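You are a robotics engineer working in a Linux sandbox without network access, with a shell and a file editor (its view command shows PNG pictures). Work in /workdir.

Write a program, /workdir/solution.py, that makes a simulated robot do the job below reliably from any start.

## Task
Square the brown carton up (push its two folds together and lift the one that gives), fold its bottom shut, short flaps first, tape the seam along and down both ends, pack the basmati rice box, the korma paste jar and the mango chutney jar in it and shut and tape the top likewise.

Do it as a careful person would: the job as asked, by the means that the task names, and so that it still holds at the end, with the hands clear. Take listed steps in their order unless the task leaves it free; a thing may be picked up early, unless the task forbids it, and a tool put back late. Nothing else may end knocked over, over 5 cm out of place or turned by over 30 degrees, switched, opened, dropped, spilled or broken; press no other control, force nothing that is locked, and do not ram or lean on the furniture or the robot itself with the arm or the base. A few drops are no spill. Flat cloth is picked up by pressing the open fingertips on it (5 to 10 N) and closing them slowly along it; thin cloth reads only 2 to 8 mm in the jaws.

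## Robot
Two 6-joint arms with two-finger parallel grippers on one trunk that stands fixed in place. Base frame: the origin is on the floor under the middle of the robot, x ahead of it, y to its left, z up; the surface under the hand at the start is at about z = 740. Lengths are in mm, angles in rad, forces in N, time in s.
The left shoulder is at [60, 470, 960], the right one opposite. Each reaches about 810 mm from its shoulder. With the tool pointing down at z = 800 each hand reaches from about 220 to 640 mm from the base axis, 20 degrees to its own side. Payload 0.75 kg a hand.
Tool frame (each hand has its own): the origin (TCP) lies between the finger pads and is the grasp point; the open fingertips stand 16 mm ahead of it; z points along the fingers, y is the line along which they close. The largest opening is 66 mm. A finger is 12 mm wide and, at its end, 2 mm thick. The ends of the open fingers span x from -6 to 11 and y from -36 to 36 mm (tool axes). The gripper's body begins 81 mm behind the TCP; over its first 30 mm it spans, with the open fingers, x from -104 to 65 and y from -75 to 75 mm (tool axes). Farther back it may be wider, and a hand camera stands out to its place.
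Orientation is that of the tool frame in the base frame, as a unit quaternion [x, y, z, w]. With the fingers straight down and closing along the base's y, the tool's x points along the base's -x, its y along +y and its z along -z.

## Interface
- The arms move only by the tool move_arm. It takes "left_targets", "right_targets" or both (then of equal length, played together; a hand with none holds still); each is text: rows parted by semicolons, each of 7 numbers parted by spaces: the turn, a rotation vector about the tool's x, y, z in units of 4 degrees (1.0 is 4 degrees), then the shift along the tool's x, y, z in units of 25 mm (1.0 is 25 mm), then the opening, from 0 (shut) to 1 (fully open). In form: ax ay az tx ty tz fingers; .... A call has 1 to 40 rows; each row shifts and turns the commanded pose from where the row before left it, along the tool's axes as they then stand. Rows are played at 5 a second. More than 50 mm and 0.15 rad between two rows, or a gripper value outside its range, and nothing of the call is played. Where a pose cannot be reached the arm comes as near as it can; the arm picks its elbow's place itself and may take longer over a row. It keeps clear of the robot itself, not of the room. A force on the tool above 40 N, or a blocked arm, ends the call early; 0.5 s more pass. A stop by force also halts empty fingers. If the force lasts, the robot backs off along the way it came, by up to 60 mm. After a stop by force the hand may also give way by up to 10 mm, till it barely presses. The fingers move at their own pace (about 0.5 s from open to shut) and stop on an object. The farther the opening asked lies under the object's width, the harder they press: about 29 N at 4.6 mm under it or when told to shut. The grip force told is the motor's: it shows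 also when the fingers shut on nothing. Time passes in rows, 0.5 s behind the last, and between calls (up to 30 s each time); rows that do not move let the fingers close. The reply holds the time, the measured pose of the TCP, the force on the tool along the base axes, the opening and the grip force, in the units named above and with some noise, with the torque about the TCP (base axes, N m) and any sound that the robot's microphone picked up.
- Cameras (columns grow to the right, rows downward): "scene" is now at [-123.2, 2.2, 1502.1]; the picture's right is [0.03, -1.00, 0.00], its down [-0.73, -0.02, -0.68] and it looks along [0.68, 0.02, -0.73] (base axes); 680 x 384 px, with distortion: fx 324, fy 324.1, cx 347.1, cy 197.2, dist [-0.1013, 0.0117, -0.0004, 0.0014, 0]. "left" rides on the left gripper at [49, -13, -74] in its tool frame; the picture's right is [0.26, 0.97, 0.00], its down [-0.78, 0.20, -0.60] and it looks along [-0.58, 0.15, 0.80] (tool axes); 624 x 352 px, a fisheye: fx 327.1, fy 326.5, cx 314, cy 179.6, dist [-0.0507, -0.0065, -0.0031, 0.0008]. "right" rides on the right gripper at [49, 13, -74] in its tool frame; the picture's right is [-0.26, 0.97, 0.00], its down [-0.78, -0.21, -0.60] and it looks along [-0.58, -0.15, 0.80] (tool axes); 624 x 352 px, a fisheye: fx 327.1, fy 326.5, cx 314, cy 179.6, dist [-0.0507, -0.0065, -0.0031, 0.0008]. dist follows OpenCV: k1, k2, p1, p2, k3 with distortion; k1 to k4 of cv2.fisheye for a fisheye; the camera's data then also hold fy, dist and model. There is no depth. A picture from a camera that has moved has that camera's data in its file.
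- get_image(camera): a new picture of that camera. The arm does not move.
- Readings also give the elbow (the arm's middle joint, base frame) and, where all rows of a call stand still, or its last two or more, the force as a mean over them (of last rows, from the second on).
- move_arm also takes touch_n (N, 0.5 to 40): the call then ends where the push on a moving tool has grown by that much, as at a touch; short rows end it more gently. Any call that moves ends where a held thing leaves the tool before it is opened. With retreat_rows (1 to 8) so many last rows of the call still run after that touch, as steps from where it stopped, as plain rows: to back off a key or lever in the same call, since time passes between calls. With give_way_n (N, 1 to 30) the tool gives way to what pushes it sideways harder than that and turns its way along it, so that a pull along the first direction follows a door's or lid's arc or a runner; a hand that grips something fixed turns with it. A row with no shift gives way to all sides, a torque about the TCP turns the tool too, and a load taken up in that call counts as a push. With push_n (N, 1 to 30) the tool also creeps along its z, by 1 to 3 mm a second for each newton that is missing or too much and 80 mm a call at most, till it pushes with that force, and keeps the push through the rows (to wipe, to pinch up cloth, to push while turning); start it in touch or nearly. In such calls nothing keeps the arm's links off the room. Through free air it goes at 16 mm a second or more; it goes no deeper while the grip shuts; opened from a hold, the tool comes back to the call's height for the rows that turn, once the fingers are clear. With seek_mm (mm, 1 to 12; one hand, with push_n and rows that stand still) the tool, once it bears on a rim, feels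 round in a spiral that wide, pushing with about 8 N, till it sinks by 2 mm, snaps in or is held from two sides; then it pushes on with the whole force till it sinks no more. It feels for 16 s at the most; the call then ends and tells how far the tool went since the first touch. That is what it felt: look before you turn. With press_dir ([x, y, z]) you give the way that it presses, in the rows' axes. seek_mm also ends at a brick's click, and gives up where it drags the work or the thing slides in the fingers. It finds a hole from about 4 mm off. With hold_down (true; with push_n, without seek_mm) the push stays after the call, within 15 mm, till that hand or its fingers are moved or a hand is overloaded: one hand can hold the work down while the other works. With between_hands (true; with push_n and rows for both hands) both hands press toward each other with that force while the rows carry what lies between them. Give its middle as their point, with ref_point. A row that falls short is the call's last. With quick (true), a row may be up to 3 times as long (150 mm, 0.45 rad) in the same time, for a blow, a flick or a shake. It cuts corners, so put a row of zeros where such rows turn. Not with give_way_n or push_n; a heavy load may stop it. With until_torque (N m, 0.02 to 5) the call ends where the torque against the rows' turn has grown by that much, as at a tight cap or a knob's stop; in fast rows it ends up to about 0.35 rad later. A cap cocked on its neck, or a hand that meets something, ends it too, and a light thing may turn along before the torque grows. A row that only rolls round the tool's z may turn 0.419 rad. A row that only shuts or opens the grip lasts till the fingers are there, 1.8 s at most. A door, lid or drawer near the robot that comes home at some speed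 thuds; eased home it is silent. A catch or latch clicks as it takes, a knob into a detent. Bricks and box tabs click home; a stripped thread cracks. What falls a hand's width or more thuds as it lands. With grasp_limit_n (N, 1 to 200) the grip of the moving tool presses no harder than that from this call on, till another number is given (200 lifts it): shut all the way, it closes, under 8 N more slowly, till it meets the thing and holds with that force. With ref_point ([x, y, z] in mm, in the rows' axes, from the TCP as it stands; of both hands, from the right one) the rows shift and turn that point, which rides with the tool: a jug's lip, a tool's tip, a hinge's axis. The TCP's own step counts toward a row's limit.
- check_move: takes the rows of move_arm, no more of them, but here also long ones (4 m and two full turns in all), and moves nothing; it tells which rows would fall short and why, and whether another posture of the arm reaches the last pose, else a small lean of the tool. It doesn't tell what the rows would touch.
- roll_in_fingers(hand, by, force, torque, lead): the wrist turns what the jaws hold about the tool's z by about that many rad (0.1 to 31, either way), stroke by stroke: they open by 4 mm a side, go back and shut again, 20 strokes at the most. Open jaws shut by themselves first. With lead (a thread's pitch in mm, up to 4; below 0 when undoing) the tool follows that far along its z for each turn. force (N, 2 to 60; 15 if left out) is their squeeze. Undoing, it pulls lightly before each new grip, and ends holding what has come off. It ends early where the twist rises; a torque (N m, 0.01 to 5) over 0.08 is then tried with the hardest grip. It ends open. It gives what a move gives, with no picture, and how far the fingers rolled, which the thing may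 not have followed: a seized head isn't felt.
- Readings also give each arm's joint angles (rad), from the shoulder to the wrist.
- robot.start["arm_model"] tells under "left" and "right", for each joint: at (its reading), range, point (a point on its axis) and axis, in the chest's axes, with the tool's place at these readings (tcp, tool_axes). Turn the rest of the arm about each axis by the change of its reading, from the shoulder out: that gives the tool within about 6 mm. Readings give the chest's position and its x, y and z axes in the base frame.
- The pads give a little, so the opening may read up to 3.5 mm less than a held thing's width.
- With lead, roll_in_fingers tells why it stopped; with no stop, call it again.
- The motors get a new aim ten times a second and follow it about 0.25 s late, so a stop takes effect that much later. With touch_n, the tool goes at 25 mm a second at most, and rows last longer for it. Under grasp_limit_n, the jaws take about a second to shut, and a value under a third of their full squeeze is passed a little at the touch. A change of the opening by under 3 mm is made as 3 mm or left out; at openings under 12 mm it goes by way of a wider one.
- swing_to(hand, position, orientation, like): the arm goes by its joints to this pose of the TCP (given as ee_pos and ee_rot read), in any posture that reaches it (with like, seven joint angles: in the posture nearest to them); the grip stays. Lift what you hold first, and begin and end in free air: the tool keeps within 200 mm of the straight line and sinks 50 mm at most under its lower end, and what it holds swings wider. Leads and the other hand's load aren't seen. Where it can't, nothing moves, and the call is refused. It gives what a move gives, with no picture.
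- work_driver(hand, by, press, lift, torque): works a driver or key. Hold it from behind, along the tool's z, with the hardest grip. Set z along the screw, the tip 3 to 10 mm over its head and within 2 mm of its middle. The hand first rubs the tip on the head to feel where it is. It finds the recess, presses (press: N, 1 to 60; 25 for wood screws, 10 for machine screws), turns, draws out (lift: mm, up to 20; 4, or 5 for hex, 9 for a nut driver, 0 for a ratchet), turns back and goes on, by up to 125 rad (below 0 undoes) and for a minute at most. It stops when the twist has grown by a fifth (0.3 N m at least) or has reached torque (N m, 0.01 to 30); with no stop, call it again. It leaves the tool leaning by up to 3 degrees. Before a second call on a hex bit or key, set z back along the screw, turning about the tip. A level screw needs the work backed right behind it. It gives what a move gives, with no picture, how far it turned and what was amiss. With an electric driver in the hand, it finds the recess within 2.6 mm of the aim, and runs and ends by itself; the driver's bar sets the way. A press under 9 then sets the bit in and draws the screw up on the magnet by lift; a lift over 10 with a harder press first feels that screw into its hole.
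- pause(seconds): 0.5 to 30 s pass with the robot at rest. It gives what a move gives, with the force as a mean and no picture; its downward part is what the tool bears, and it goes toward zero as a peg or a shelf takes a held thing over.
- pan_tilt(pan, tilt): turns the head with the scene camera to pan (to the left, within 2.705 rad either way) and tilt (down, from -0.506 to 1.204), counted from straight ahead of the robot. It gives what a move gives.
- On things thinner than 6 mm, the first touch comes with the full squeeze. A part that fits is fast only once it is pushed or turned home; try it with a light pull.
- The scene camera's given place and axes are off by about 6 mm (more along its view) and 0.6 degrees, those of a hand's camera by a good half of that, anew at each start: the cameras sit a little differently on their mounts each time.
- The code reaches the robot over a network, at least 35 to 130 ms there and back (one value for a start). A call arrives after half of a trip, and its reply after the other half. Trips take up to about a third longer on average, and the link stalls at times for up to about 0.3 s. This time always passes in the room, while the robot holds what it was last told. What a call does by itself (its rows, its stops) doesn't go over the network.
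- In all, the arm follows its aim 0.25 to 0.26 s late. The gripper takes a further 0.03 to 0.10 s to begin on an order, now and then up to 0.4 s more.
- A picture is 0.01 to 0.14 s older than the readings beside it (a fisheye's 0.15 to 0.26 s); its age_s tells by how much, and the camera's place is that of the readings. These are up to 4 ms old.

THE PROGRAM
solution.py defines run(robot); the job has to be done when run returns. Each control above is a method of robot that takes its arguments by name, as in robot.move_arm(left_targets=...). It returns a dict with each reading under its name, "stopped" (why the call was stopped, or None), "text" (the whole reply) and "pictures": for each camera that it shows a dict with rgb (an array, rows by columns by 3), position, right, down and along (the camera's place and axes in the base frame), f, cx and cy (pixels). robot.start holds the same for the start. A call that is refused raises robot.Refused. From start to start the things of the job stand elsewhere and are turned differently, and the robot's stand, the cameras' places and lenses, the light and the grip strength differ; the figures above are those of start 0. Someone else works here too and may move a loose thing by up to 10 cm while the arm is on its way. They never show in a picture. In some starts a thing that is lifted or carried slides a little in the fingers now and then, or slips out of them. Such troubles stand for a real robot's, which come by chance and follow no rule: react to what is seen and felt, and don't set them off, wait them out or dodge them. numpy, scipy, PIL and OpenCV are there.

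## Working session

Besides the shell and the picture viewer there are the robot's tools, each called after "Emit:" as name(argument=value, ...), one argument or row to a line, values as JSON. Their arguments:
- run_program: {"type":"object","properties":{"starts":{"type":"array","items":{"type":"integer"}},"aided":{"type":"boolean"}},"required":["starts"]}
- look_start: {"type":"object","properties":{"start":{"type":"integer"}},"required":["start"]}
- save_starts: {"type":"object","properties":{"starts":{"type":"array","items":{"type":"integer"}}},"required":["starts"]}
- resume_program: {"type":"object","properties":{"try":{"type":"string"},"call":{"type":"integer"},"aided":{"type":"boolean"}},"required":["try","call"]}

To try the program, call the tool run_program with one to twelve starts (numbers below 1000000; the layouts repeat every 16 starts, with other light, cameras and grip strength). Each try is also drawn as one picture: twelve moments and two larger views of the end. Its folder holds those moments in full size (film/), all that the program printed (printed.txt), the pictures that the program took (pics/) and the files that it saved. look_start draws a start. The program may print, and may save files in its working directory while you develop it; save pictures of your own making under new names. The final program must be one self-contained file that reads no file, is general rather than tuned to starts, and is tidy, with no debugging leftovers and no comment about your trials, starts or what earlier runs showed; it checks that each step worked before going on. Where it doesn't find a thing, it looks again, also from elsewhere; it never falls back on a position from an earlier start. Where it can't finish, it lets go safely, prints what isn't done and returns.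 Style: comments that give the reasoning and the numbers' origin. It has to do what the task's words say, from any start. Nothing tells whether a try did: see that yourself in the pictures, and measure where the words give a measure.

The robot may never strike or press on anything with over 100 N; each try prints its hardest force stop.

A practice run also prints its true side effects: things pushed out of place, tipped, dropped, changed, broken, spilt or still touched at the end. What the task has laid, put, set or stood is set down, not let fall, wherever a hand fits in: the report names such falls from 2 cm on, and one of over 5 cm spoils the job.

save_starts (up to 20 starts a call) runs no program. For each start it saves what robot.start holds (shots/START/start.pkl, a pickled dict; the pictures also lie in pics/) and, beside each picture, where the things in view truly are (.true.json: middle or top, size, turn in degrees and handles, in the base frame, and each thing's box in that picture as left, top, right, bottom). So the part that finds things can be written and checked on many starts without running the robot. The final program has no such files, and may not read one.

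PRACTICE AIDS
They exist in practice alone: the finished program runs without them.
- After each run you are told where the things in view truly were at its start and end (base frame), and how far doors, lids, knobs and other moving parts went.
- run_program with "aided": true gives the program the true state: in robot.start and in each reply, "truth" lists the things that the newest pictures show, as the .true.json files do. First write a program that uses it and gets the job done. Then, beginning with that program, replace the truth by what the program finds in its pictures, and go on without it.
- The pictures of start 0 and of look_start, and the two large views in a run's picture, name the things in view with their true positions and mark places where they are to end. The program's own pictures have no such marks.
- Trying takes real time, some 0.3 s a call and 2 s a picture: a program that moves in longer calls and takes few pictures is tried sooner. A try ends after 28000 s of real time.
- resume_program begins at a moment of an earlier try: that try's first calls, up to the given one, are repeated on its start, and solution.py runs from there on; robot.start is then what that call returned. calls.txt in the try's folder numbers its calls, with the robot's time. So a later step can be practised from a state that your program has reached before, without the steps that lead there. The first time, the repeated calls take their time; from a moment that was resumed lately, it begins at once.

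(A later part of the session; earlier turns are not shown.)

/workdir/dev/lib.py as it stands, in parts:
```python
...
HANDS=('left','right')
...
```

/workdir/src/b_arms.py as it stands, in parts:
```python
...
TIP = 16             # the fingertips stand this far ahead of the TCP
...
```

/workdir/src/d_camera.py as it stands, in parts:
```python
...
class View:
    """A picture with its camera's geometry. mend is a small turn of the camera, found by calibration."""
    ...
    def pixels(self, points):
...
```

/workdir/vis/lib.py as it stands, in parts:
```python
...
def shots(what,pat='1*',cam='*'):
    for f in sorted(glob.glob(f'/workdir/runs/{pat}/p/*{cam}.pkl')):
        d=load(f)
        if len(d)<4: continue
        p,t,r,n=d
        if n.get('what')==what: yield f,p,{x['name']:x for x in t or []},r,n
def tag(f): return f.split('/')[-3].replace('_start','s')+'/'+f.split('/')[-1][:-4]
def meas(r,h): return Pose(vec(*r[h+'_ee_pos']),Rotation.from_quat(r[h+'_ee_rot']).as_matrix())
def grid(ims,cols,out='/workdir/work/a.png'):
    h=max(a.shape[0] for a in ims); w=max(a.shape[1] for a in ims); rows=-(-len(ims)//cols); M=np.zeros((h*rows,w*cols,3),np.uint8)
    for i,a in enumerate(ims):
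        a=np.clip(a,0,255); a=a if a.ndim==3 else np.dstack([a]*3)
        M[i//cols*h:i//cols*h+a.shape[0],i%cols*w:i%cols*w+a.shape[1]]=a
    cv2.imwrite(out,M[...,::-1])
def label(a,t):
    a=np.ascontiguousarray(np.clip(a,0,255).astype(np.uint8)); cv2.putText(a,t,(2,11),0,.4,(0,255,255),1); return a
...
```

```bash
cd /workdir; ./st; ./sl 16 1 1 | tail -14 | cut -c1-130; echo; ./sl 17 3 3 | cut -c1-140 | head -24
```

```text
## 110_start16 == 1 make_room @12 t=16 real 20
## 110_start17 == 4 stand_up @104 t=157 real 268
<run_path>.Setback: an arm fell short of its way
## 110_start20 == done @ 426 real 1899
## 110_start22 == 7 fold_long_bottom @142 t=266 real 499
<run_path>.Setback: the right hand cannot reach [540.  64. 908.]
## 110_start23 == 7 fold_long_bottom @153 t=269 real 509
<run_path>.Setback: the right hand cannot reach [532.  75. 908.]
## 110_start26 == 3 open_up @49 t=66 real 113
<run_path>.Setback: stopped in row 4 (left hand): the force on the tool passed its limit at 40 N (the readings are from after the stop); the commanded
## 110_start28 == 14 fold_top @302 t=577 real 1177
<run_path>.Setback: stopped in row 11 (right hand): the force on the tool passed its limit at 48 N (the readings are from after the stop); the command
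## 110_start31 == 7 fold_long_bottom @138 t=252 real 493
<run_path>.Setback: stopped in row 11 (right hand): the force on the tool passed its limit at 40 N (the readings are from after the stop); the command
 [26] l [483 182 795] e[-1 2 -1] F[1 0 9] w47.2 | (405,-145) -9 
 [27] l [484 182 793] e[0 2 -3] F[2 -2 4] w58.4 | (405,-145) -9 
 [28] l [480 184 881] e[-4 4 -24] F[2 -1 -5] w58.4 | (405,-145) -9 
 [29] l [303 469 1057] e[-181 289 152] F[8 0 3] w58.4 | 
 star [445.0, 295.0, 777.0]
 [31] l [472 39 977] e[-8 1 -10] F[-10 11 -3] w66.1 | (405,-145) -9 lw=2
 [32] l [476 40 837] e[-4 2 -8] F[-12 14 0] w66.1 | (405,-145) -9 lw=2
 mango jar [480.0, 38.0, 773.0] 110.0 0 was [480. 38.]
 [34] l [477 38 802] e[-3 0 -3] F[0 0 3] w66.1 | (405,-145) -9 lw=2
 [35] l [478 38 793] e[-5 0 -7] F[-1 2 3] w66.1 | (405,-145) -9 lw=2
 [36] l [480 40 793] e[-2 2 -7] F[-11 12 3] w48.3 | (405,-145) -9 lw=2
 >>[37] stopped in row 6 (left hand): the held thing left the tool; the commanded pose is now the measured one
 [37] l [477 42 856] e[-6 4 -49] F[-6 6 -1] | (405,-145) -9 lw=2
<run_path>.Slip: stopped in row 6 (left hand): the held thing left the tool; the commanded pose is now the measured one

== 3 open_up @81 t=120 real 200
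 [82] l [346 134 893] e[-4 4 -7] F[-4 3 2] | r [269 -411 900] e[-1 0 0] F[0 1 5] w13.0 | (407,-89) -6 lw=2
 [83] l [421 49 779] e[-1 2 -4] F[2 -2 4] | r [377 -381 788] e[0 0 -1] F[2 0 4] w13.0 | (407,-89) -6 lw=2
 [84] lying [407.4 -89.1] psi -6.2 sh 2 flaps [0 0 0 0 0 0 0 0] tilt 0 z 742 
 [85] l [419 51 764] e[-2 4 -6] F[-3 3 4] | r [376 -381 770] e[-1 0 -1] F[0 0 5] w13.0 | (407,-89) -6 lw=2
 [86] l [419 51 760] e[-3 4 -6] F[-2 2 4] | r [376 -381 767] e[-1 0 -1] F[0 -1 3] w13.0 | (407,-89) -6 lw=2
 [87] l [418 51 756] e[-3 4 -6] F[-5 4 5] | r [375 -381 762] e[-2 0 -1] F[1 -1 4] w13.0 | (407,-89) -6 lw=2
 [88] l [419 51 754] e[-3 4 -3] F[-8 9 11] | r [375 -381 759] e[-2 0 0] F[-2 -3 10] w12.6 | (407,-89) -6 lw=2
 [89] r [372 -359 760] e[-7 0 -4] F[-5 -2 4] w13.0 | (408,-88) -6 lw=2
 [90] r [376 -340 760] e[-5 -2 -3] F[-6 -1 4] w13.0 | (409,-69) -6 lw=2
 [91] r [379 -338 759] e[-4 -20 -4] F[-16 -17 18] w12.5 | (409,-68) -5 lw=2
 [92] l [420 51 754] e[20 20 0] F[2 10 14] | r [379 -338 759] e[4 -22 -4] F[0 -15 10] w12.2 | (410,-68) -5 lw=2
 [93] l [420 50 754] e[28 27 -2] F[2 14 13] | r [379 -336 782] e[6 -30 -12] F[5 -17 -7] w11.1 | (411,-68) -5 t2 lw=3
 [94] l [420 50 755] e[19 18 -4] F[-1 8 7] | r [369 -290 838] e[-8 -2 -11] F[1 0 -8] w13.0 | (410,-70) -6 lw=2
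 [95] l [417 47 755] e[1 0 -1] F[-1 0 4] | r [389 -185 906] e[-3 -4 -7] F[-7 -4 0] w13.0 | (409,-73) -6 lw=2
 [96] l [416 46 754] e[-6 -5 0] F[-3 0 10] | r [383 -300 863] e[-2 0 -2] F[2 0 3] w13.0 | (409,-73) -6 lw=2
 [97] l [417 92 755] e[-9 -3 -14] F[9 -8 -5] | r [378 -348 869] e[-2 0 -7] F[9 2 -4] w13.0 | (409,-73) -6 lw=2
 [98] lying [408.9 -73.4] psi -5.8 sh 2 flaps [0 0 0 0 0 0 0 0] tilt 0 z 742 
 [99] l [347 173 929] e[-2 -1 -11] F[9 -5 -1] | r [277 -387 937] e[0 0 -3] F[7 1 -1] w13.0 | (409,-73) -6 lw=2
 [100] l [300 469 1052] e[-50 295 112] F[0 0 -6] | 
 [101] r [299 -469 1052] e[22 -82 112] F[-2 0 -5] w13.0 | 
 [104] lying [409.2 -73.1] psi -5.8 sh 2 flaps [0 0 0 0 0 0 0 0] tilt 0 z 742 
```

```bash
cd /workdir && ./sl 22 6 7 | cut -c1-150 | head -36; ./sl 26 3 3 | cut -c1-140 | tail -14
```

```text
== 6 fold_short_bottom @128 t=226 real 415
 [129] l [252 5 973] e[-8 -4 6] F[-1 -5 19] w2.7 | r [426 -123 977] e[5 -3 -4] F[8 4 7] w2.5 | (340,-53) 59 btf=-2 ftf=7 lbf=4 rbf=4
 [130] r [390 -82 963] e[7 -8 -6] F[-8 -10 0] w44.9 | (340,-52) 59 btf=-2 ftf=7 lbf=4 lw=89 rbf=64
 [131] l [250 6 963] e[0 2 -4] F[0 1 4] w39.7 | (336,-50) 59 btf=-2 lw=87 rbf=64
 [132] l [250 6 1028] e[-1 1 -9] F[-5 15 -6] w39.7 | (336,-50) 59 btf=-2 lw=87 rbf=64
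 [133] l [167 137 1028] e[1 0 -9] F[2 -10 2] | (336,-50) 59 btf=-2 lw=87 rbf=64
 [134] l [198 32 989] e[-2 0 -3] F[0 -2 4] | (336,-50) 59 btf=-2 lw=87 rbf=64
 [135] l [274 -15 958] e[-13 -1 -9] F[-8 11 2] | (338,-53) 59 bbf=-2 lbf=57 lw=86 rbf=64
 [136] l [288 -23 922] e[-2 -1 -2] F[0 -3 6] | r [387 -81 910] e[-4 2 -11] F[11 10 3] | (345,-47) 62 lbf=99 lw=88 rbf=113
 [137] l [271 8 882] e[31 4 0] F[18 -21 8] | r [404 -86 875] e[-37 30 -8] F[-18 -2 1] | (340,-34) 61 t1 btf=5 ftf=-2 lbf=151 lw=89 rbf=153
 [138] l [281 -12 931] e[0 4 -25] F[1 -4 -5] | r [396 -91 934] e[-4 -2 -22] F[0 1 -6] | (342,-43) 62 lw=87 rbf=92
 [139] l [239 83 1025] e[4 0 -12] F[3 -11 3] | r [328 -169 1025] e[1 2 -12] F[9 8 3] | (342,-43) 62 lw=87 rbf=92
 [140] l [302 470 1056] e[67 386 19] F[7 0 2] | 
 [141] r [302 -469 1056] e[-24 -298 19] F[7 1 2] | 
 [142] bottom up [342. -42.8] psi 62.1 sh 87 flaps [90 92 -1 -1 0 -1 2 1] tilt 0 z 866 
== 7 fold_long_bottom @142 t=266 real 499
 [143] l [178 132 1013] e[0 3 -4] F[0 0 4] | r [382 -189 1011] e[-2 -3 -6] F[-10 -4 -3] | (342,-43) 62 lw=87 rbf=92
 [144] l [212 28 906] e[-2 3 -2] F[-1 -2 4] | r [466 -115 904] e[-1 -1 -4] F[2 0 4] | (373,-4) 81 lw=87 rbf=92
 [145] l [232 10 898] e[-16 3 -10] F[-7 12 2] | r [444 -109 890] e[11 -14 -18] F[18 7 -1] | (358,4) 79 t1 lw=87 rbf=92
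 [146] l [237 4 897] e[-18 -3 -11] F[-6 -6 1] | r [442 -122 891] e[12 -15 -17] F[18 6 -2] | (364,-5) 76 t1 lw=87 rbf=92
 [147] l [220 31 896] e[1 2 -13] F[2 -9 -4] | r [462 -130 901] e[-4 0 -7] F[-12 -6 0] | (366,4) 73 lw=87 rbf=92
 [148] l [182 132 1010] e[1 -1 -7] F[2 -9 1] | r [384 -200 1007] e[2 1 -10] F[12 5 1] | (366,4) 73 lw=87 rbf=92
 [149] l [299 469 1052] e[117 336 35] F[1 0 -5] | 
 [150] r [302 -468 1057] e[-80 -268 40] F[8 0 3] | 
 [151] bottom up [365.9 3.5] psi 73.0 sh 87 flaps [90 92 0 -1 0 -1 0 1] tilt 0 z 866 
 [152] l [186 149 1016] e[-1 1 -1] F[1 0 4] | r [421 -122 1009] e[-2 -3 -8] F[-10 -7 -2] | (366,4) 73 lw=87 rbf=92
 [153] l [228 46 906] e[0 0 -2] F[0 -1 4] | r [501 -46 898] e[-1 -3 -10] F[-15 -11 -1] | (400,47) 95 lw=87 rbf=92
 [154] r [503 -43 907] e[0 -4 -11] F[-17 -12 -1] | (400,48) 96 lw=87 rbf=92
 [155] l [262 39 901] e[-3 5 -7] F[-2 8 1] | r [469 -32 899] e[2 -5 -20] F[12 8 -1] | (398,60) 96 t4 lw=87 rbf=92
 [156] l [253 11 901] e[-2 4 -7] F[-2 6 0] | r [430 -105 900] e[-3 -1 -18] F[15 9 -2] | (396,55) 95 lw=87 rbf=92
 [157] l [218 31 894] e[-1 1 -14] F[2 -10 -3] | r [464 -128 911] e[-4 -2 -8] F[-13 -7 -1] | (396,55) 95 lw=87 rbf=92
 [158] l [182 131 1009] e[0 -2 -8] F[2 -8 0] | r [385 -195 1006] e[1 2 -11] F[12 5 1] | (396,55) 95 lw=87 rbf=92
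 [159] l [299 470 1052] e[117 337 35] F[1 0 -5] | 
 [160] r [302 -469 1057] e[-81 -272 40] F[7 0 3] | 
 [161] bottom up [396.1 55.5] psi 94.9 sh 87 flaps [90 92 1 -1 0 -1 0 1] tilt 0 z 866 
 frame.u if s > 0 else -unit(frame.u + 0.5 * frame.w),
 [64] l [421 95 754] e[20 18 -3] F[5 4 5] | r [418 -286 840] e[12 -43 -16] F[-2 -20 -3] w11.3 | (425,-18) -0 t10 lw=2
 [65] l [411 105 754] e[-6 0 -15] F[8 -7 -6] | r [413 -307 775] e[-3 1 -11] F[7 2 -8] w13.1 | (422,-20) -1 lw=5
 [66] l [337 184 889] e[-3 0 -11] F[8 -5 -3] | r [316 -352 895] e[0 1 -5] F[8 2 -1] w13.1 | (423,-20) -1 lw=5
 [67] l [299 468 1052] e[-41 285 152] F[3 -1 -6] | 
 [68] r [299 -468 1051] e[-17 -115 151] F[0 0 -5] w13.1 | 
 [71] lying [422.2 -19.9] psi -1.0 sh 5 flaps [0 0 0 0 0 0 0 0] tilt 0 z 742 
 [72] l [344 195 900] e[-1 1 0] F[2 0 4] | r [316 -360 901] e[0 -2 1] F[2 -1 5] w17.0 | (423,-20) -1 lw=5
 [73] l [425 111 796] e[0 -6 12] F[-6 3 22] | r [416 -316 788] e[-1 -1 -2] F[2 0 4] w17.0 | (422,-20) -1 lw=5
 [74] l [425 111 796] e[1 -11 12] F[3 -5 19] | (422,-20) -1 lw=5
 [75] l [423 116 796] e[-1 -12 12] F[1 -5 21] | (423,-20) -1 lw=5
 [76] lying [422.5 -19.7] psi -0.8 sh 5 flaps [0 0 0 0 0 0 0 0] tilt 0 z 742 
 >>[77] stopped in row 4 (left hand): the force on the tool passed its limit at 40 N (the readings are from after the stop); the commanded p
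 [77] l [425 106 797] e[2 -22 45] F[2 -3 1] | r [416 -315 776] e[-1 -1 4] F[4 1 -4] w17.0 | (422,-20) -1 lw=5
<run_path>.Setback: stopped in row 4 (left hand): the force on the tool passed its limit at 40 N (the readings are from after the stop); the
```

```bash
cd /workdir && ./sl 28 13 14 | grep -v '^ \[[0-9]*\] [lr] \[30[0-9] -\?4[67]\|^ \[[0-9]*\] [lr] \[299' | cut -c1-135 | tail -52; for s in 20 28; do grep -h 'bottom up\|on its\|upright\|^==\|snap\|handle' runs/110_start$s/log.txt | sed 's/  */ /g' | cut -c1-105 | tail -n +7; done
```

```text
 [250] l [298 244 796] e[-1 -1 -2] F[-4 3 5] w45.1 | (338,-59) 56 t1
 [251] l [296 249 982] e[-2 4 -13] F[2 -2 -9] w44.8 | (338,-59) 56 ftf=-41 ltf=-38
 [252] l [288 -21 984] e[0 5 -11] F[-8 16 -7] w44.8 | (338,-59) 56 btf=-41 ftf=-41 ltf=-38 rtf=-33
 [253] l [288 -23 872] e[0 2 -6] F[0 -2 2] w44.8 | (338,-59) 56 btf=-41 ftf=-41 ltf=-38 rtf=-33
 [254] l [288 -23 827] e[0 3 -6] F[1 -3 2] w44.8 | (338,-59) 56 btf=-41 ftf=-41 ltf=-38 rtf=-33
 [255] l [290 -23 818] e[2 2 0] F[-6 14 9] w44.8 | (337,-61) 56 btf=-41 ftf=-41 ltf=-38 rtf=-33
 [256] l [290 -24 818] e[2 2 4] F[-1 5 13] w44.8 | (337,-61) 56 btf=-41 ftf=-41 ltf=-38 rtf=-33
 [257] l [291 -24 817] e[3 1 7] F[-2 7 16] w44.9 | (337,-61) 56 btf=-41 ftf=-41 ltf=-38 rtf=-33
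 [258] l [291 -25 816] e[3 1 11] F[0 1 22] w45.0 | (337,-61) 56 btf=-41 ftf=-41 ltf=-38 rtf=-33
 [259] l [292 -26 816] e[4 0 15] F[-1 4 24] w45.1 | (338,-62) 57 btf=-41 ftf=-41 ltf=-38 rtf=-33
 [260] l [290 -23 798] e[2 2 -3] F[0 2 4] w56.0 | (335,-61) 56 t1 btf=-41 ftf=-41 ltf=-40 rtf=-33
 [261] l [289 -23 970] e[1 3 -25] F[1 -2 -6] w56.2 | (332,-59) 56 btf=-41 ftf=-41 ltf=-38 rtf=-33
 no carton in truth {'gold star', 'mango chutney jar', 'lid', 'red tape gun', 'white candle', 'red candle', 'korma paste jar', 'wooden 
 [267] l [502 162 978] e[-3 2 -9] F[-14 10 -4] w66.0 | ftf=-41
 [268] l [502 160 843] e[-3 0 -2] F[2 -2 3] w66.0 | ftf=-41
 korma jar [505.0, 160.0, 773.0] 32.0 0 was [505. 160.]
 [270] l [502 160 795] e[-2 0 -4] F[1 -2 3] w66.0 | ftf=-41
 [271] l [502 160 795] e[-2 0 -5] F[2 -2 7] w49.8 | ftf=-41
 [272] l [503 162 966] e[-2 2 -29] F[2 -2 -7] w43.4 | ftf=-41
 [273] l [320 -84 984] e[-2 2 -11] F[3 -5 2] w43.4 | (332,-59) 56 btf=-41 ftf=-41 ltf=-38 rtf=-33
 [274] l [318 -83 864] e[-4 4 -12] F[-10 20 -4] w43.4 | (332,-59) 56 btf=-41 ftf=-41 ltf=-38 rtf=-33
 [275] l [321 -87 864] e[-4 4 -13] F[-10 20 -4] w43.4 | (332,-59) 56 btf=-41 ftf=-41 ltf=-38 rtf=-33
 [276] l [322 -86 820] e[-3 4 -12] F[-9 20 -2] w43.4 | (332,-59) 56 btf=-41 ftf=-41 ltf=-38 rtf=-33
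 [277] l [323 -88 814] e[-3 3 -9] F[-4 6 1] w43.4 | (332,-59) 56 btf=-41 ftf=-41 ltf=-38 rtf=-33
 [278] l [323 -89 811] e[-2 2 -8] F[2 -2 2] w43.4 | (332,-59) 56 btf=-41 ftf=-41 ltf=-38 rtf=-33
 [279] l [323 -90 810] e[-3 1 -4] F[6 -15 9] w43.4 | (332,-59) 56 btf=-41 ftf=-41 ltf=-38 rtf=-33
 [280] l [321 -90 807] e[-4 1 -8] F[-5 10 2] w54.2 | (332,-59) 56 btf=-42 ftf=-41 ltf=-38 rtf=-33
 [281] l [325 -90 968] e[0 1 -27] F[7 -16 0] w54.4 | (332,-58) 55 btf=-41 ftf=-41 ltf=-38 rtf=-33
 no carton in truth {'gold star', 'mango chutney jar', 'lid', 'red tape gun', 'white candle', 'red candle', 'korma paste jar', 'wooden 
 [287] l [368 224 981] e[-4 4 -6] F[-7 5 -2] w66.0 | (332,-58) 55 ftf=-41 ltf=-38
 [288] l [371 220 842] e[-1 0 -3] F[1 -1 4] w66.0 | ftf=-41
 mango jar [372.0, 220.0, 773.0] -75.0 0 was [372. 220.]
 [290] l [371 221 798] e[-1 1 -2] F[2 -2 5] w66.0 | ftf=-41
 [291] l [371 221 797] e[-1 1 -3] F[-1 1 7] w48.1 | ftf=-41
 [292] l [372 222 976] e[0 2 -19] F[1 -1 -6] w43.6 | (332,-58) 55 ftf=-41 ltf=-38
 [293] l [355 -31 981] e[-2 3 -14] F[-9 16 -6] w43.6 | (332,-59) 55 btf=-41 ftf=-41 ltf=-38 rtf=-33
 [294] l [354 -30 866] e[-3 4 -13] F[-10 19 -3] w43.6 | (332,-59) 55 btf=-41 ftf=-41 ltf=-38 rtf=-33
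 [295] l [356 -34 867] e[-4 4 -12] F[-12 19 -2] w43.6 | (332,-59) 55 btf=-41 ftf=-41 rtf=-33
 [296] l [356 -34 823] e[-4 4 -11] F[-10 18 -2] w43.6 | (332,-59) 55 btf=-41 ftf=-41 rtf=-33
 [297] l [357 -36 816] e[-3 2 -9] F[-4 5 1] w43.6 | (332,-59) 55 btf=-41 ftf=-41 rtf=-33
 [298] l [357 -35 811] e[-3 2 -10] F[2 -6 1] w43.6 | (332,-59) 55 btf=-41 ftf=-41 rtf=-33
 [299] l [357 -36 810] e[-3 2 -7] F[-11 19 6] w43.4 | (332,-59) 55 btf=-41 ftf=-41 rtf=-33
 [300] l [357 -36 808] e[-3 2 -9] F[-2 4 2] w54.5 | (332,-59) 55 btf=-41 ftf=-41 rtf=-33
 [301] l [360 -36 968] e[-1 1 -27] F[6 -12 -1] w54.5 | (332,-59) 55 btf=-41 ftf=-41 ltf=-38 rtf=-33
== 14 fold_top @302 t=577 real 1177
 no carton in truth {'gold star', 'mango chutney jar', 'red tape gun', 'white candle', 'red candle', 'korma paste jar', 'wooden bead', 
 [306] l [160 170 962] e[0 2 -3] F[0 -2 4] | r [400 -230 959] e[-4 -4 -6] F[-8 -5 -2] | (332,-59) 55 btf=-41 ftf=-41 ltf=-38 rtf=-33
 [307] l [192 64 896] e[-2 1 -2] F[-1 -1 5] | r [490 -167 890] e[-4 -4 -8] F[-15 -8 -1] | (332,-58) 55 btf=-41 ftf=-41 ltf=-38 rtf=-33
 >>[309] stopped in row 11 (right hand): the force on the tool passed its limit at 48 N (the readings are from after the stop); the com
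 [309] l [300 -2 840] e[2 3 -2] F[-1 4 1] | r [396 -88 844] e[-40 39 33] F[-4 -5 1] | (338,-55) 58 ftf=-41 ltf=109 rtf=105
 step=7, spin=4, rest=3)
<run_path>.Setback: stopped in row 11 (right hand): the force on the tool passed its limit at 48 N (the readings are from after the sto
== 5 square @111 t=170 real 307
 [119] bottom up [345.3 -50.2] psi 54.7 sh 92 flaps [ 2 -2 0 -1 -1 -1 1 1] tilt 0 z 866 
 [121] bottom up [341.8 -52.5] psi 58.1 sh 90 flaps [ 1 -2 0 -1 -1 -1 3 -1] tilt 0 z 866 
== 6 fold_short_bottom @121 t=191 real 356
 [135] bottom up [335.4 -48.2] psi 60.0 sh 89 flaps [86 83 -2 -1 -1 -1 1 0] tilt 0 z 866 
== 7 fold_long_bottom @135 t=231 real 440
 [143] bottom up [324.1 -58.5] psi 61.9 sh 92 flaps [88 88 48 48 -1 -1 1 0] tilt 0 z 866 
== 8 tape @143 t=253 real 476
 [159] bottom up [345. -49.2] psi 58.0 sh 90 flaps [90 90 90 90 -1 -1 -1 3] tilt 0 z 866 
 handle (array([ -8.6, -33.9, 0. ]), 5.9)
 [192] bottom up [341.1 -53.7] psi 57.7 sh 90 flaps [90 90 90 90 -1 -1 4 -2] tilt 0 z 866 
 >>[211] heard: snap
 [226] bottom up [344.8 -47. ] psi 58.1 sh 90 flaps [90 90 90 90 -1 -1 3 2] tilt 0 z 866 
== 9 tip_over @230 t=428 real 879
 [240] on its side [355.4 -35.5] psi 49.9 sh 90 flaps [90 90 90 90 1 -1 1 1] tilt 0 z 819 
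== 10 set_upright @240 t=456 real 930
 [250] upright [336.2 -50. ] psi 56.3 sh 90 flaps [90 90 90 90 1 -1 -5 1] tilt 1 z 793 
== 11 slide_home @250 t=480 real 975
== 12 splay @250 t=480 real 975
 [258] upright [332.6 -46.9] psi 56.0 sh 90 flaps [ 90 90 90 90 -37 -34 -5 1] tilt 1 z 793 
 [266] upright [333.5 -44.1] psi 55.1 sh 90 flaps [ 90 90 90 90 -37 -34 -40 -41] tilt 1 z 793 
== 13 pack @266 t=523 real 1039
 [267] upright [333.5 -44.1] psi 55.1 sh 90 flaps [ 90 90 90 90 -37 -34 -40 -41] tilt 1 z 793 
 [283] upright [331.5 -43.3] psi 54.1 sh 90 flaps [ 90 90 90 90 -37 -34 -40 -41] tilt 1 z 793 
 [302] upright [330.3 -41.4] psi 54.0 sh 90 flaps [ 90 90 90 90 -37 -34 -40 -41] tilt 0 z 793 
== 14 fold_top @318 t=620 real 1233
 [319] upright [330.5 -41.3] psi 54.1 sh 90 flaps [ 90 90 90 90 -37 -34 -40 -41] tilt 1 z 793 
== 15 tape @341 t=688 real 1396
 [357] upright [347.3 -51.1] psi 60.2 sh 90 flaps [90 90 90 90 90 90 90 90] tilt 0 z 792 
 handle (array([ -8.9, -33.9, 0. ]), 5.7)
 >>[376] heard: rip, snap, rip
 [387] upright [347.3 -51.1] psi 60.2 sh 90 flaps [90 90 90 90 90 90 90 90] tilt 0 z 792 
 >>[402] heard: snap, rip
 >>[409] heard: snap
 [422] upright [347.9 -49.9] psi 61.1 sh 90 flaps [90 90 90 90 90 90 90 90] tilt 1 z 793 
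== done @ 426 real 1899
== 5 square @98 t=159 real 282
 [106] bottom up [347.3 -57.2] psi 57.4 sh 89 flaps [ 0 0 0 -1 -1 0 0 0] tilt 0 z 866 
 [108] bottom up [345.8 -55.8] psi 57.8 sh 90 flaps [-1 0 0 -1 -1 0 0 0] tilt 0 z 866 
== 6 fold_short_bottom @108 t=179 real 330
 [122] bottom up [340.8 -48.5] psi 60.0 sh 89 flaps [84 84 -2 -2 -1 0 2 1] tilt 0 z 866 
== 7 fold_long_bottom @122 t=217 real 411
 [130] bottom up [334. -54.2] psi 61.0 sh 91 flaps [88 88 48 48 -1 0 2 -1] tilt 0 z 866 
== 8 tape @130 t=238 real 447
 [135] bottom up [336. -50.7] psi 61.5 sh 90 flaps [90 90 90 90 -1 0 -1 2] tilt 0 z 866 
 handle (array([-11.7, -42. , 0. ]), 2.1)
 [168] bottom up [331.4 -56.2] psi 60.9 sh 90 flaps [90 90 90 90 -1 0 5 -4] tilt 0 z 866 
 >>[188] heard: snap
 [203] bottom up [334.2 -47.2] psi 62.1 sh 90 flaps [90 90 90 90 -1 0 0 1] tilt 0 z 866 
== 9 tip_over @207 t=389 real 823
 [217] on its side [354.9 -27.7] psi 56.9 sh 90 flaps [90 90 90 90 1 0 1 1] tilt 0 z 819 
== 10 set_upright @217 t=416 real 873
 [227] upright [337. -59.5] psi 56.8 sh 90 flaps [90 90 90 90 1 0 0 0] tilt 0 z 792 
== 11 slide_home @227 t=439 real 918
== 12 splay @227 t=439 real 918
 [235] upright [337.1 -60.2] psi 56.5 sh 90 flaps [ 90 90 90 90 -38 -34 0 0] tilt 0 z 792 
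 [243] upright [337.7 -59. ] psi 56.2 sh 90 flaps [ 90 90 90 90 -38 -33 -41 -41] tilt 0 z 792 
== 13 pack @243 t=481 real 978
 [244] upright [337.7 -59. ] psi 56.2 sh 90 flaps [ 90 90 90 90 -38 -33 -41 -41] tilt 0 z 792 
== 14 fold_top @302 t=577 real 1177
```

```bash
cd /workdir && ls runs/110_start20/p | tail -22 | tr '\n' ' '; ls runs/110_start20/film; ./sl 20 15 15 | cut -c1-120 | sed -n '30,76p' | sed 's/ w2[0-9.]* |//'
```

```text
339s.pkl 340r.pkl 341l.pkl 350s.pkl 351r.pkl 352l.pkl 357.true 357s.pkl 358s.pkl 361r.pkl 368s.pkl 370s.pkl 372s.pkl 374s.pkl 387.true 387s.pkl 388s.pkl 394s.pkl 396s.pkl 422.true 422s.pkl 425r.pkl 00_0s.png
01_72s.png
02_154s.png
03_274s.png
04_348s.png
05_481s.png
06_587s.png
07_660s.png
08_721s.png
09_750s.png
10_798s.png
11_862s.png
 [373] r [571 -182 929] e[-2 -3 -15] F[3 1 -1] (347,-51) 60
 [374] roller [166.7 42.8 8.4] [-149.1 1.8 796.7]
 [375] r [534 -173 918] e[14 -25 -26] F[20 0 -7] (347,-51) 60
 >>[376] heard: rip, snap, rip
 [376] r [533 -168 942] e[11 -24 -32] F[8 -2 -12] (347,-51) 60
 [377] r [536 -165 970] e[13 -23 -34] F[9 -2 -11] (347,-51) 60
 [378] r [521 -142 1001] e[-3 0 -31] F[2 2 -10] (347,-51) 60
 [379] r [491 -123 1028] e[1 0 -28] F[12 6 -5] (347,-51) 60
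 [380] r [492 -123 1018] e[2 0 -27] F[12 5 2] (347,-51) 60
 [381] r [500 -137 1018] e[-4 4 7] F[4 6 2] (347,-51) 60
 [382] r [459 -120 1015] e[7 -5 5] F[10 4 7] (347,-51) 60
 [383] r [397 -89 1015] e[0 0 8] F[8 3 5] (347,-51) 60
 [384] l [272 -4 876] e[-3 5 -23] F[-1 0 -8] w43.6 | (347,-51) 60
 [385] l [336 29 885] e[-4 3 -8] F[-9 8 1] w65.6 | (347,-51) 60
 [386] l [341 24 867] e[1 -2 15] F[-4 10 24] w65.2 | (347,-51) 60
 [387] upright [347.3 -51.1] psi 60.2 sh 90 flaps [90 90 90 90 90 90 90 90] tilt 0 z 792 
 [388] roller [168.4 49.6 6.1] [22.7 0.2 861. ]
 [389] r [359 -67 1013] e[-1 1 6] F[7 4 6] (347,-51) 60
 [390] r [312 -43 1008] e[-8 2 3] F[0 1 0] (348,-51) 60
 [391] r [311 -45 1013] e[-1 -2 -12] F[1 3 -10] (348,-51) 60
 [392] r [212 11 1041] e[4 -5 0] F[-1 -11 -5] (348,-51) 60
 [393] r [137 55 1001] e[4 -5 0] F[3 -11 -4] (348,-51) 60
 [394] roller [181.6 54.6 -6. ] [114.8 -24.2 854.8]
 [395] r [127 89 986] e[5 -4 0] F[3 -13 -3] (348,-51) 60
 [396] roller [182.4 53.1 -4.1] [138. 3.8 841.4]
 [397] r [123 89 986] e[4 -2 2] F[0 -3 -2] (348,-51) 60
 [398] r [131 76 971] e[2 -9 -13] F[-8 18 -7] (348,-52) 60
 [399] r [133 74 962] e[-5 2 5] F[-7 12 -6] (348,-52) 60
 [400] r [134 72 952] e[-6 1 5] F[-8 10 -3] (348,-52) 60
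 [401] r [136 70 945] e[-5 2 8] F[-7 3 1] (348,-52) 60
 >>[402] heard: snap, rip
 [402] r [141 68 930] e[-2 2 0] F[-6 3 0] (348,-52) 60
 [403] r [139 75 926] e[17 -3 -4] F[1 -11 -2] (348,-53) 61
 [404] r [139 76 936] e[17 -2 -19] F[-3 12 -9] (348,-53) 61
 [405] r [139 78 962] e[17 -1 -18] F[-2 16 -7] (348,-53) 61
 [406] r [147 77 986] e[26 -2 -19] F[0 14 -8] (348,-53) 61
 [407] r [163 74 1009] e[41 -5 -21] F[4 10 -9] (348,-53) 61
 [408] r [164 72 1000] e[43 -7 -30] F[1 0 -1] 
 >>[409] heard: snap
 [409] r [270 -173 1097] e[1 1 -12] F[5 8 -1] (349,-53) 61
 [410] l [280 119 935] e[-1 0 -12] F[9 -6 -2] w65.6 | (348,-50) 61
 [411] l [302 469 1056] e[21 350 109] F[7 0 1] w65.6 | 
 [412] r [367 -531 959] e[-3 1 -6] F[1 -1 1] (348,-50) 61 t1 
 [413] r [366 -531 791] e[-5 1 -4] F[-2 0 3] (348,-50) 61 t1 
 [414] r [365 -530 776] e[-5 2 -2] F[-5 2 4] (348,-50) 61 t1 
 [415] r [366 -530 772] e[-5 2 -2] F[-4 1 5] (348,-50) 61 t1 
 [416] r [365 -530 767] e[-5 2 -3] F[-4 1 5] (348,-50) 61 t1 
```

```bash
cd /workdir && cat work/pk.py; cat vis/lib.py; P=runs/110_start20/p; python3 work/pk.py work/m.png 3 3 $P/226s.pkl:270,110,450,260 $P/387s.pkl:270,110,450,260 $P/422s.pkl:270,110,450,260 && python3 work/pk.py work/m2.png 1 2 $P/229r.pkl $P/425r.pkl
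```

```text
# pk.py out scale cols files... : montage of pickled pictures
import sys,pickle,numpy as np,cv2
out,sc,cols=sys.argv[1],float(sys.argv[2]),int(sys.argv[3]); ims=[]
for f in sys.argv[4:]:
    crop=None
    if ':' in f: f,c=f.split(':'); crop=list(map(int,c.split(',')))
    a=pickle.load(open(f,'rb'))[0]['rgb']
    if crop: a=a[crop[1]:crop[3],crop[0]:crop[2]]
    a=cv2.resize(np.ascontiguousarray(a),None,fx=sc,fy=sc,interpolation=cv2.INTER_CUBIC); cv2.putText(a,f.replace('runs/','')[-24:],(2,12),0,.4,(255,255,0),1); ims.append(a)
h=max(a.shape[0] for a in ims); w=max(a.shape[1] for a in ims); rows=-(-len(ims)//cols)
M=np.zeros((h*rows,w*cols,3),np.uint8)
for i,a in enumerate(ims): M[i//cols*h:i//cols*h+a.shape[0],i%cols*w:i%cols*w+a.shape[1]]=a
cv2.imwrite(out,M[...,::-1])
import glob,pickle,sys,os,time
for f in sorted(glob.glob('/workdir/src/[a-d]*.py')): exec(compile(open(f).read(),f,'exec'))
np.set_printoptions(precision=1,suppress=True,linewidth=200)
def load(f): return pickle.load(open(f,'rb'))
def shots(what,pat='1*',cam='*'):
    for f in sorted(glob.glob(f'/workdir/runs/{pat}/p/*{cam}.pkl')):
        d=load(f)
        if len(d)<4: continue
        p,t,r,n=d
        if n.get('what')==what: yield f,p,{x['name']:x for x in t or []},r,n
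def tag(f): return f.split('/')[-3].replace('_start','s')+'/'+f.split('/')[-1][:-4]
def meas(r,h): return Pose(vec(*r[h+'_ee_pos']),Rotation.from_quat(r[h+'_ee_rot']).as_matrix())
def grid(ims,cols,out='/workdir/work/a.png'):
    h=max(a.shape[0] for a in ims); w=max(a.shape[1] for a in ims); rows=-(-len(ims)//cols); M=np.zeros((h*rows,w*cols,3),np.uint8)
    for i,a in enumerate(ims):
        a=np.clip(a,0,255); a=a if a.ndim==3 else np.dstack([a]*3)
        M[i//cols*h:i//cols*h+a.shape[0],i%cols*w:i%cols*w+a.shape[1]]=a
    cv2.imwrite(out,M[...,::-1])
def label(a,t):
    a=np.ascontiguousarray(np.clip(a,0,255).astype(np.uint8)); cv2.putText(a,t,(2,11),0,.4,(0,255,255),1); return a
def first_truth(run,name):
    for f in sorted(glob.glob(f'{run}/p/*.pkl')):
        for x in load(f)[1] or []:
            if x['name']==name: return x
```

View /workdir/work/m.png

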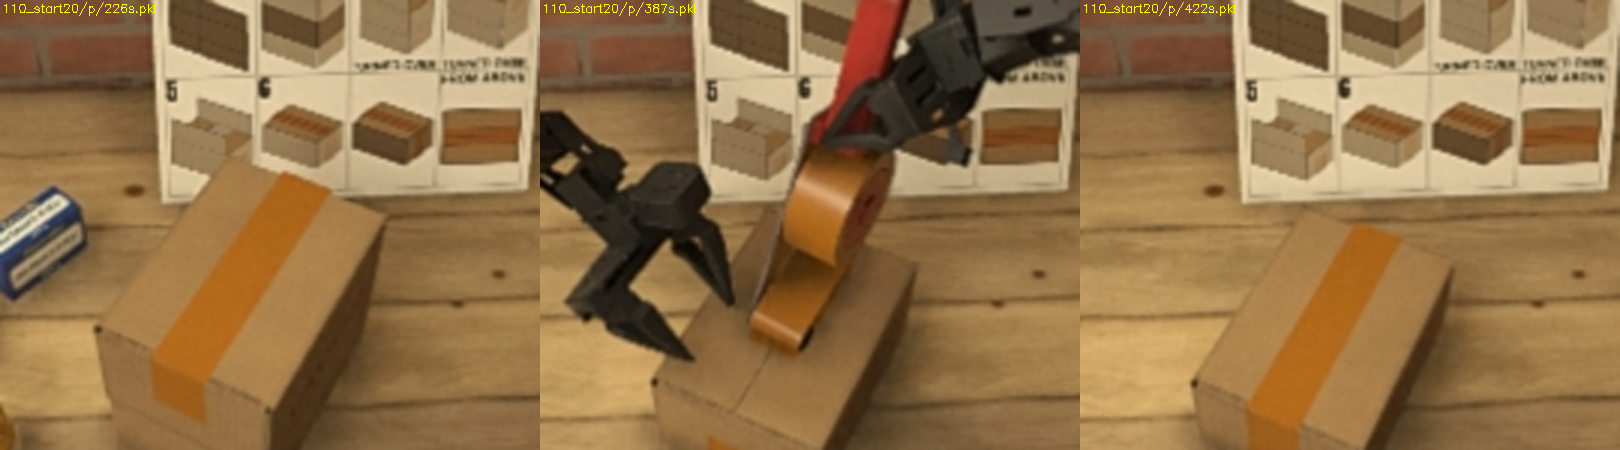

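View /workdir/work/m2.png

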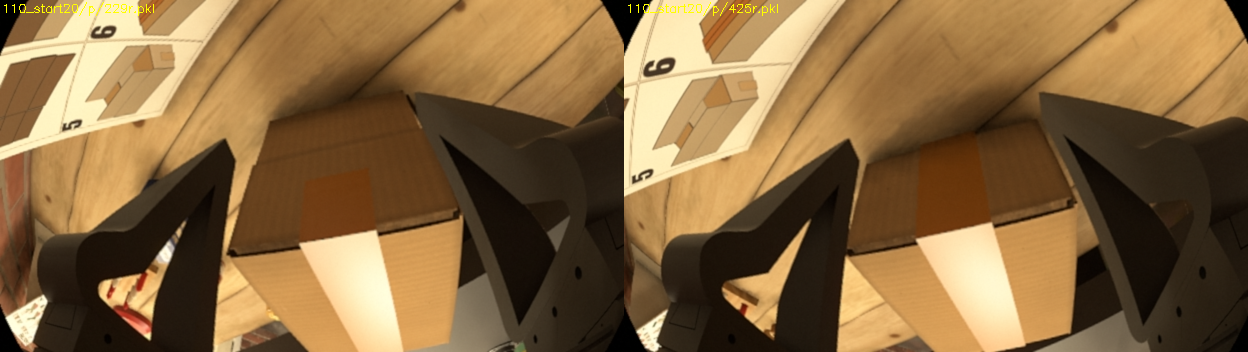

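```bash
cd /workdir && cat > /tmp/v.py <<'E'
exec(open('/workdir/vis/lib.py').read())
S=list(shots('calib','110*')); ims=[]
for f,p,T,r,n in S[:12]:
    v=View(p)
    for h in HANDS:
        m=meas(r,h); px=v.pixels(m.p+TIP*m.axes[:,2]); x,y=np.int32(px)
        a=cv2.resize(cv2.getRectSubPix(p['rgb'],(64,64),(float(px[0]),float(px[1]-8))),None,fx=3,fy=3,interpolation=cv2.INTER_CUBIC)
        cv2.circle(a,(96,96+24),2,(0,255,0),-1); ims.append(label(a,tag(f)))
grid(ims,8)
S=[s for s in shots('carton','110*','s')]; ims=[]; seen=set()
for f,p,T,r,n in S:
    k=f.split('/')[-3]
    if k in seen: continue
    seen.add(k); rgb=cv2.GaussianBlur(np.float32(p['rgb']),(0,0),1.0)[90:300,190:590]+4; L=np.log(rgb); pk=L[...,0]+L[...,2]-2*L[...,1]
    ims+=[label(p['rgb'][90:300,190:590],tag(f)),128+(pk-np.median(pk))*500]
grid(ims,4,'/workdir/work/m.png')
E
python3 /tmp/v.py
```

```text
(no output)
```

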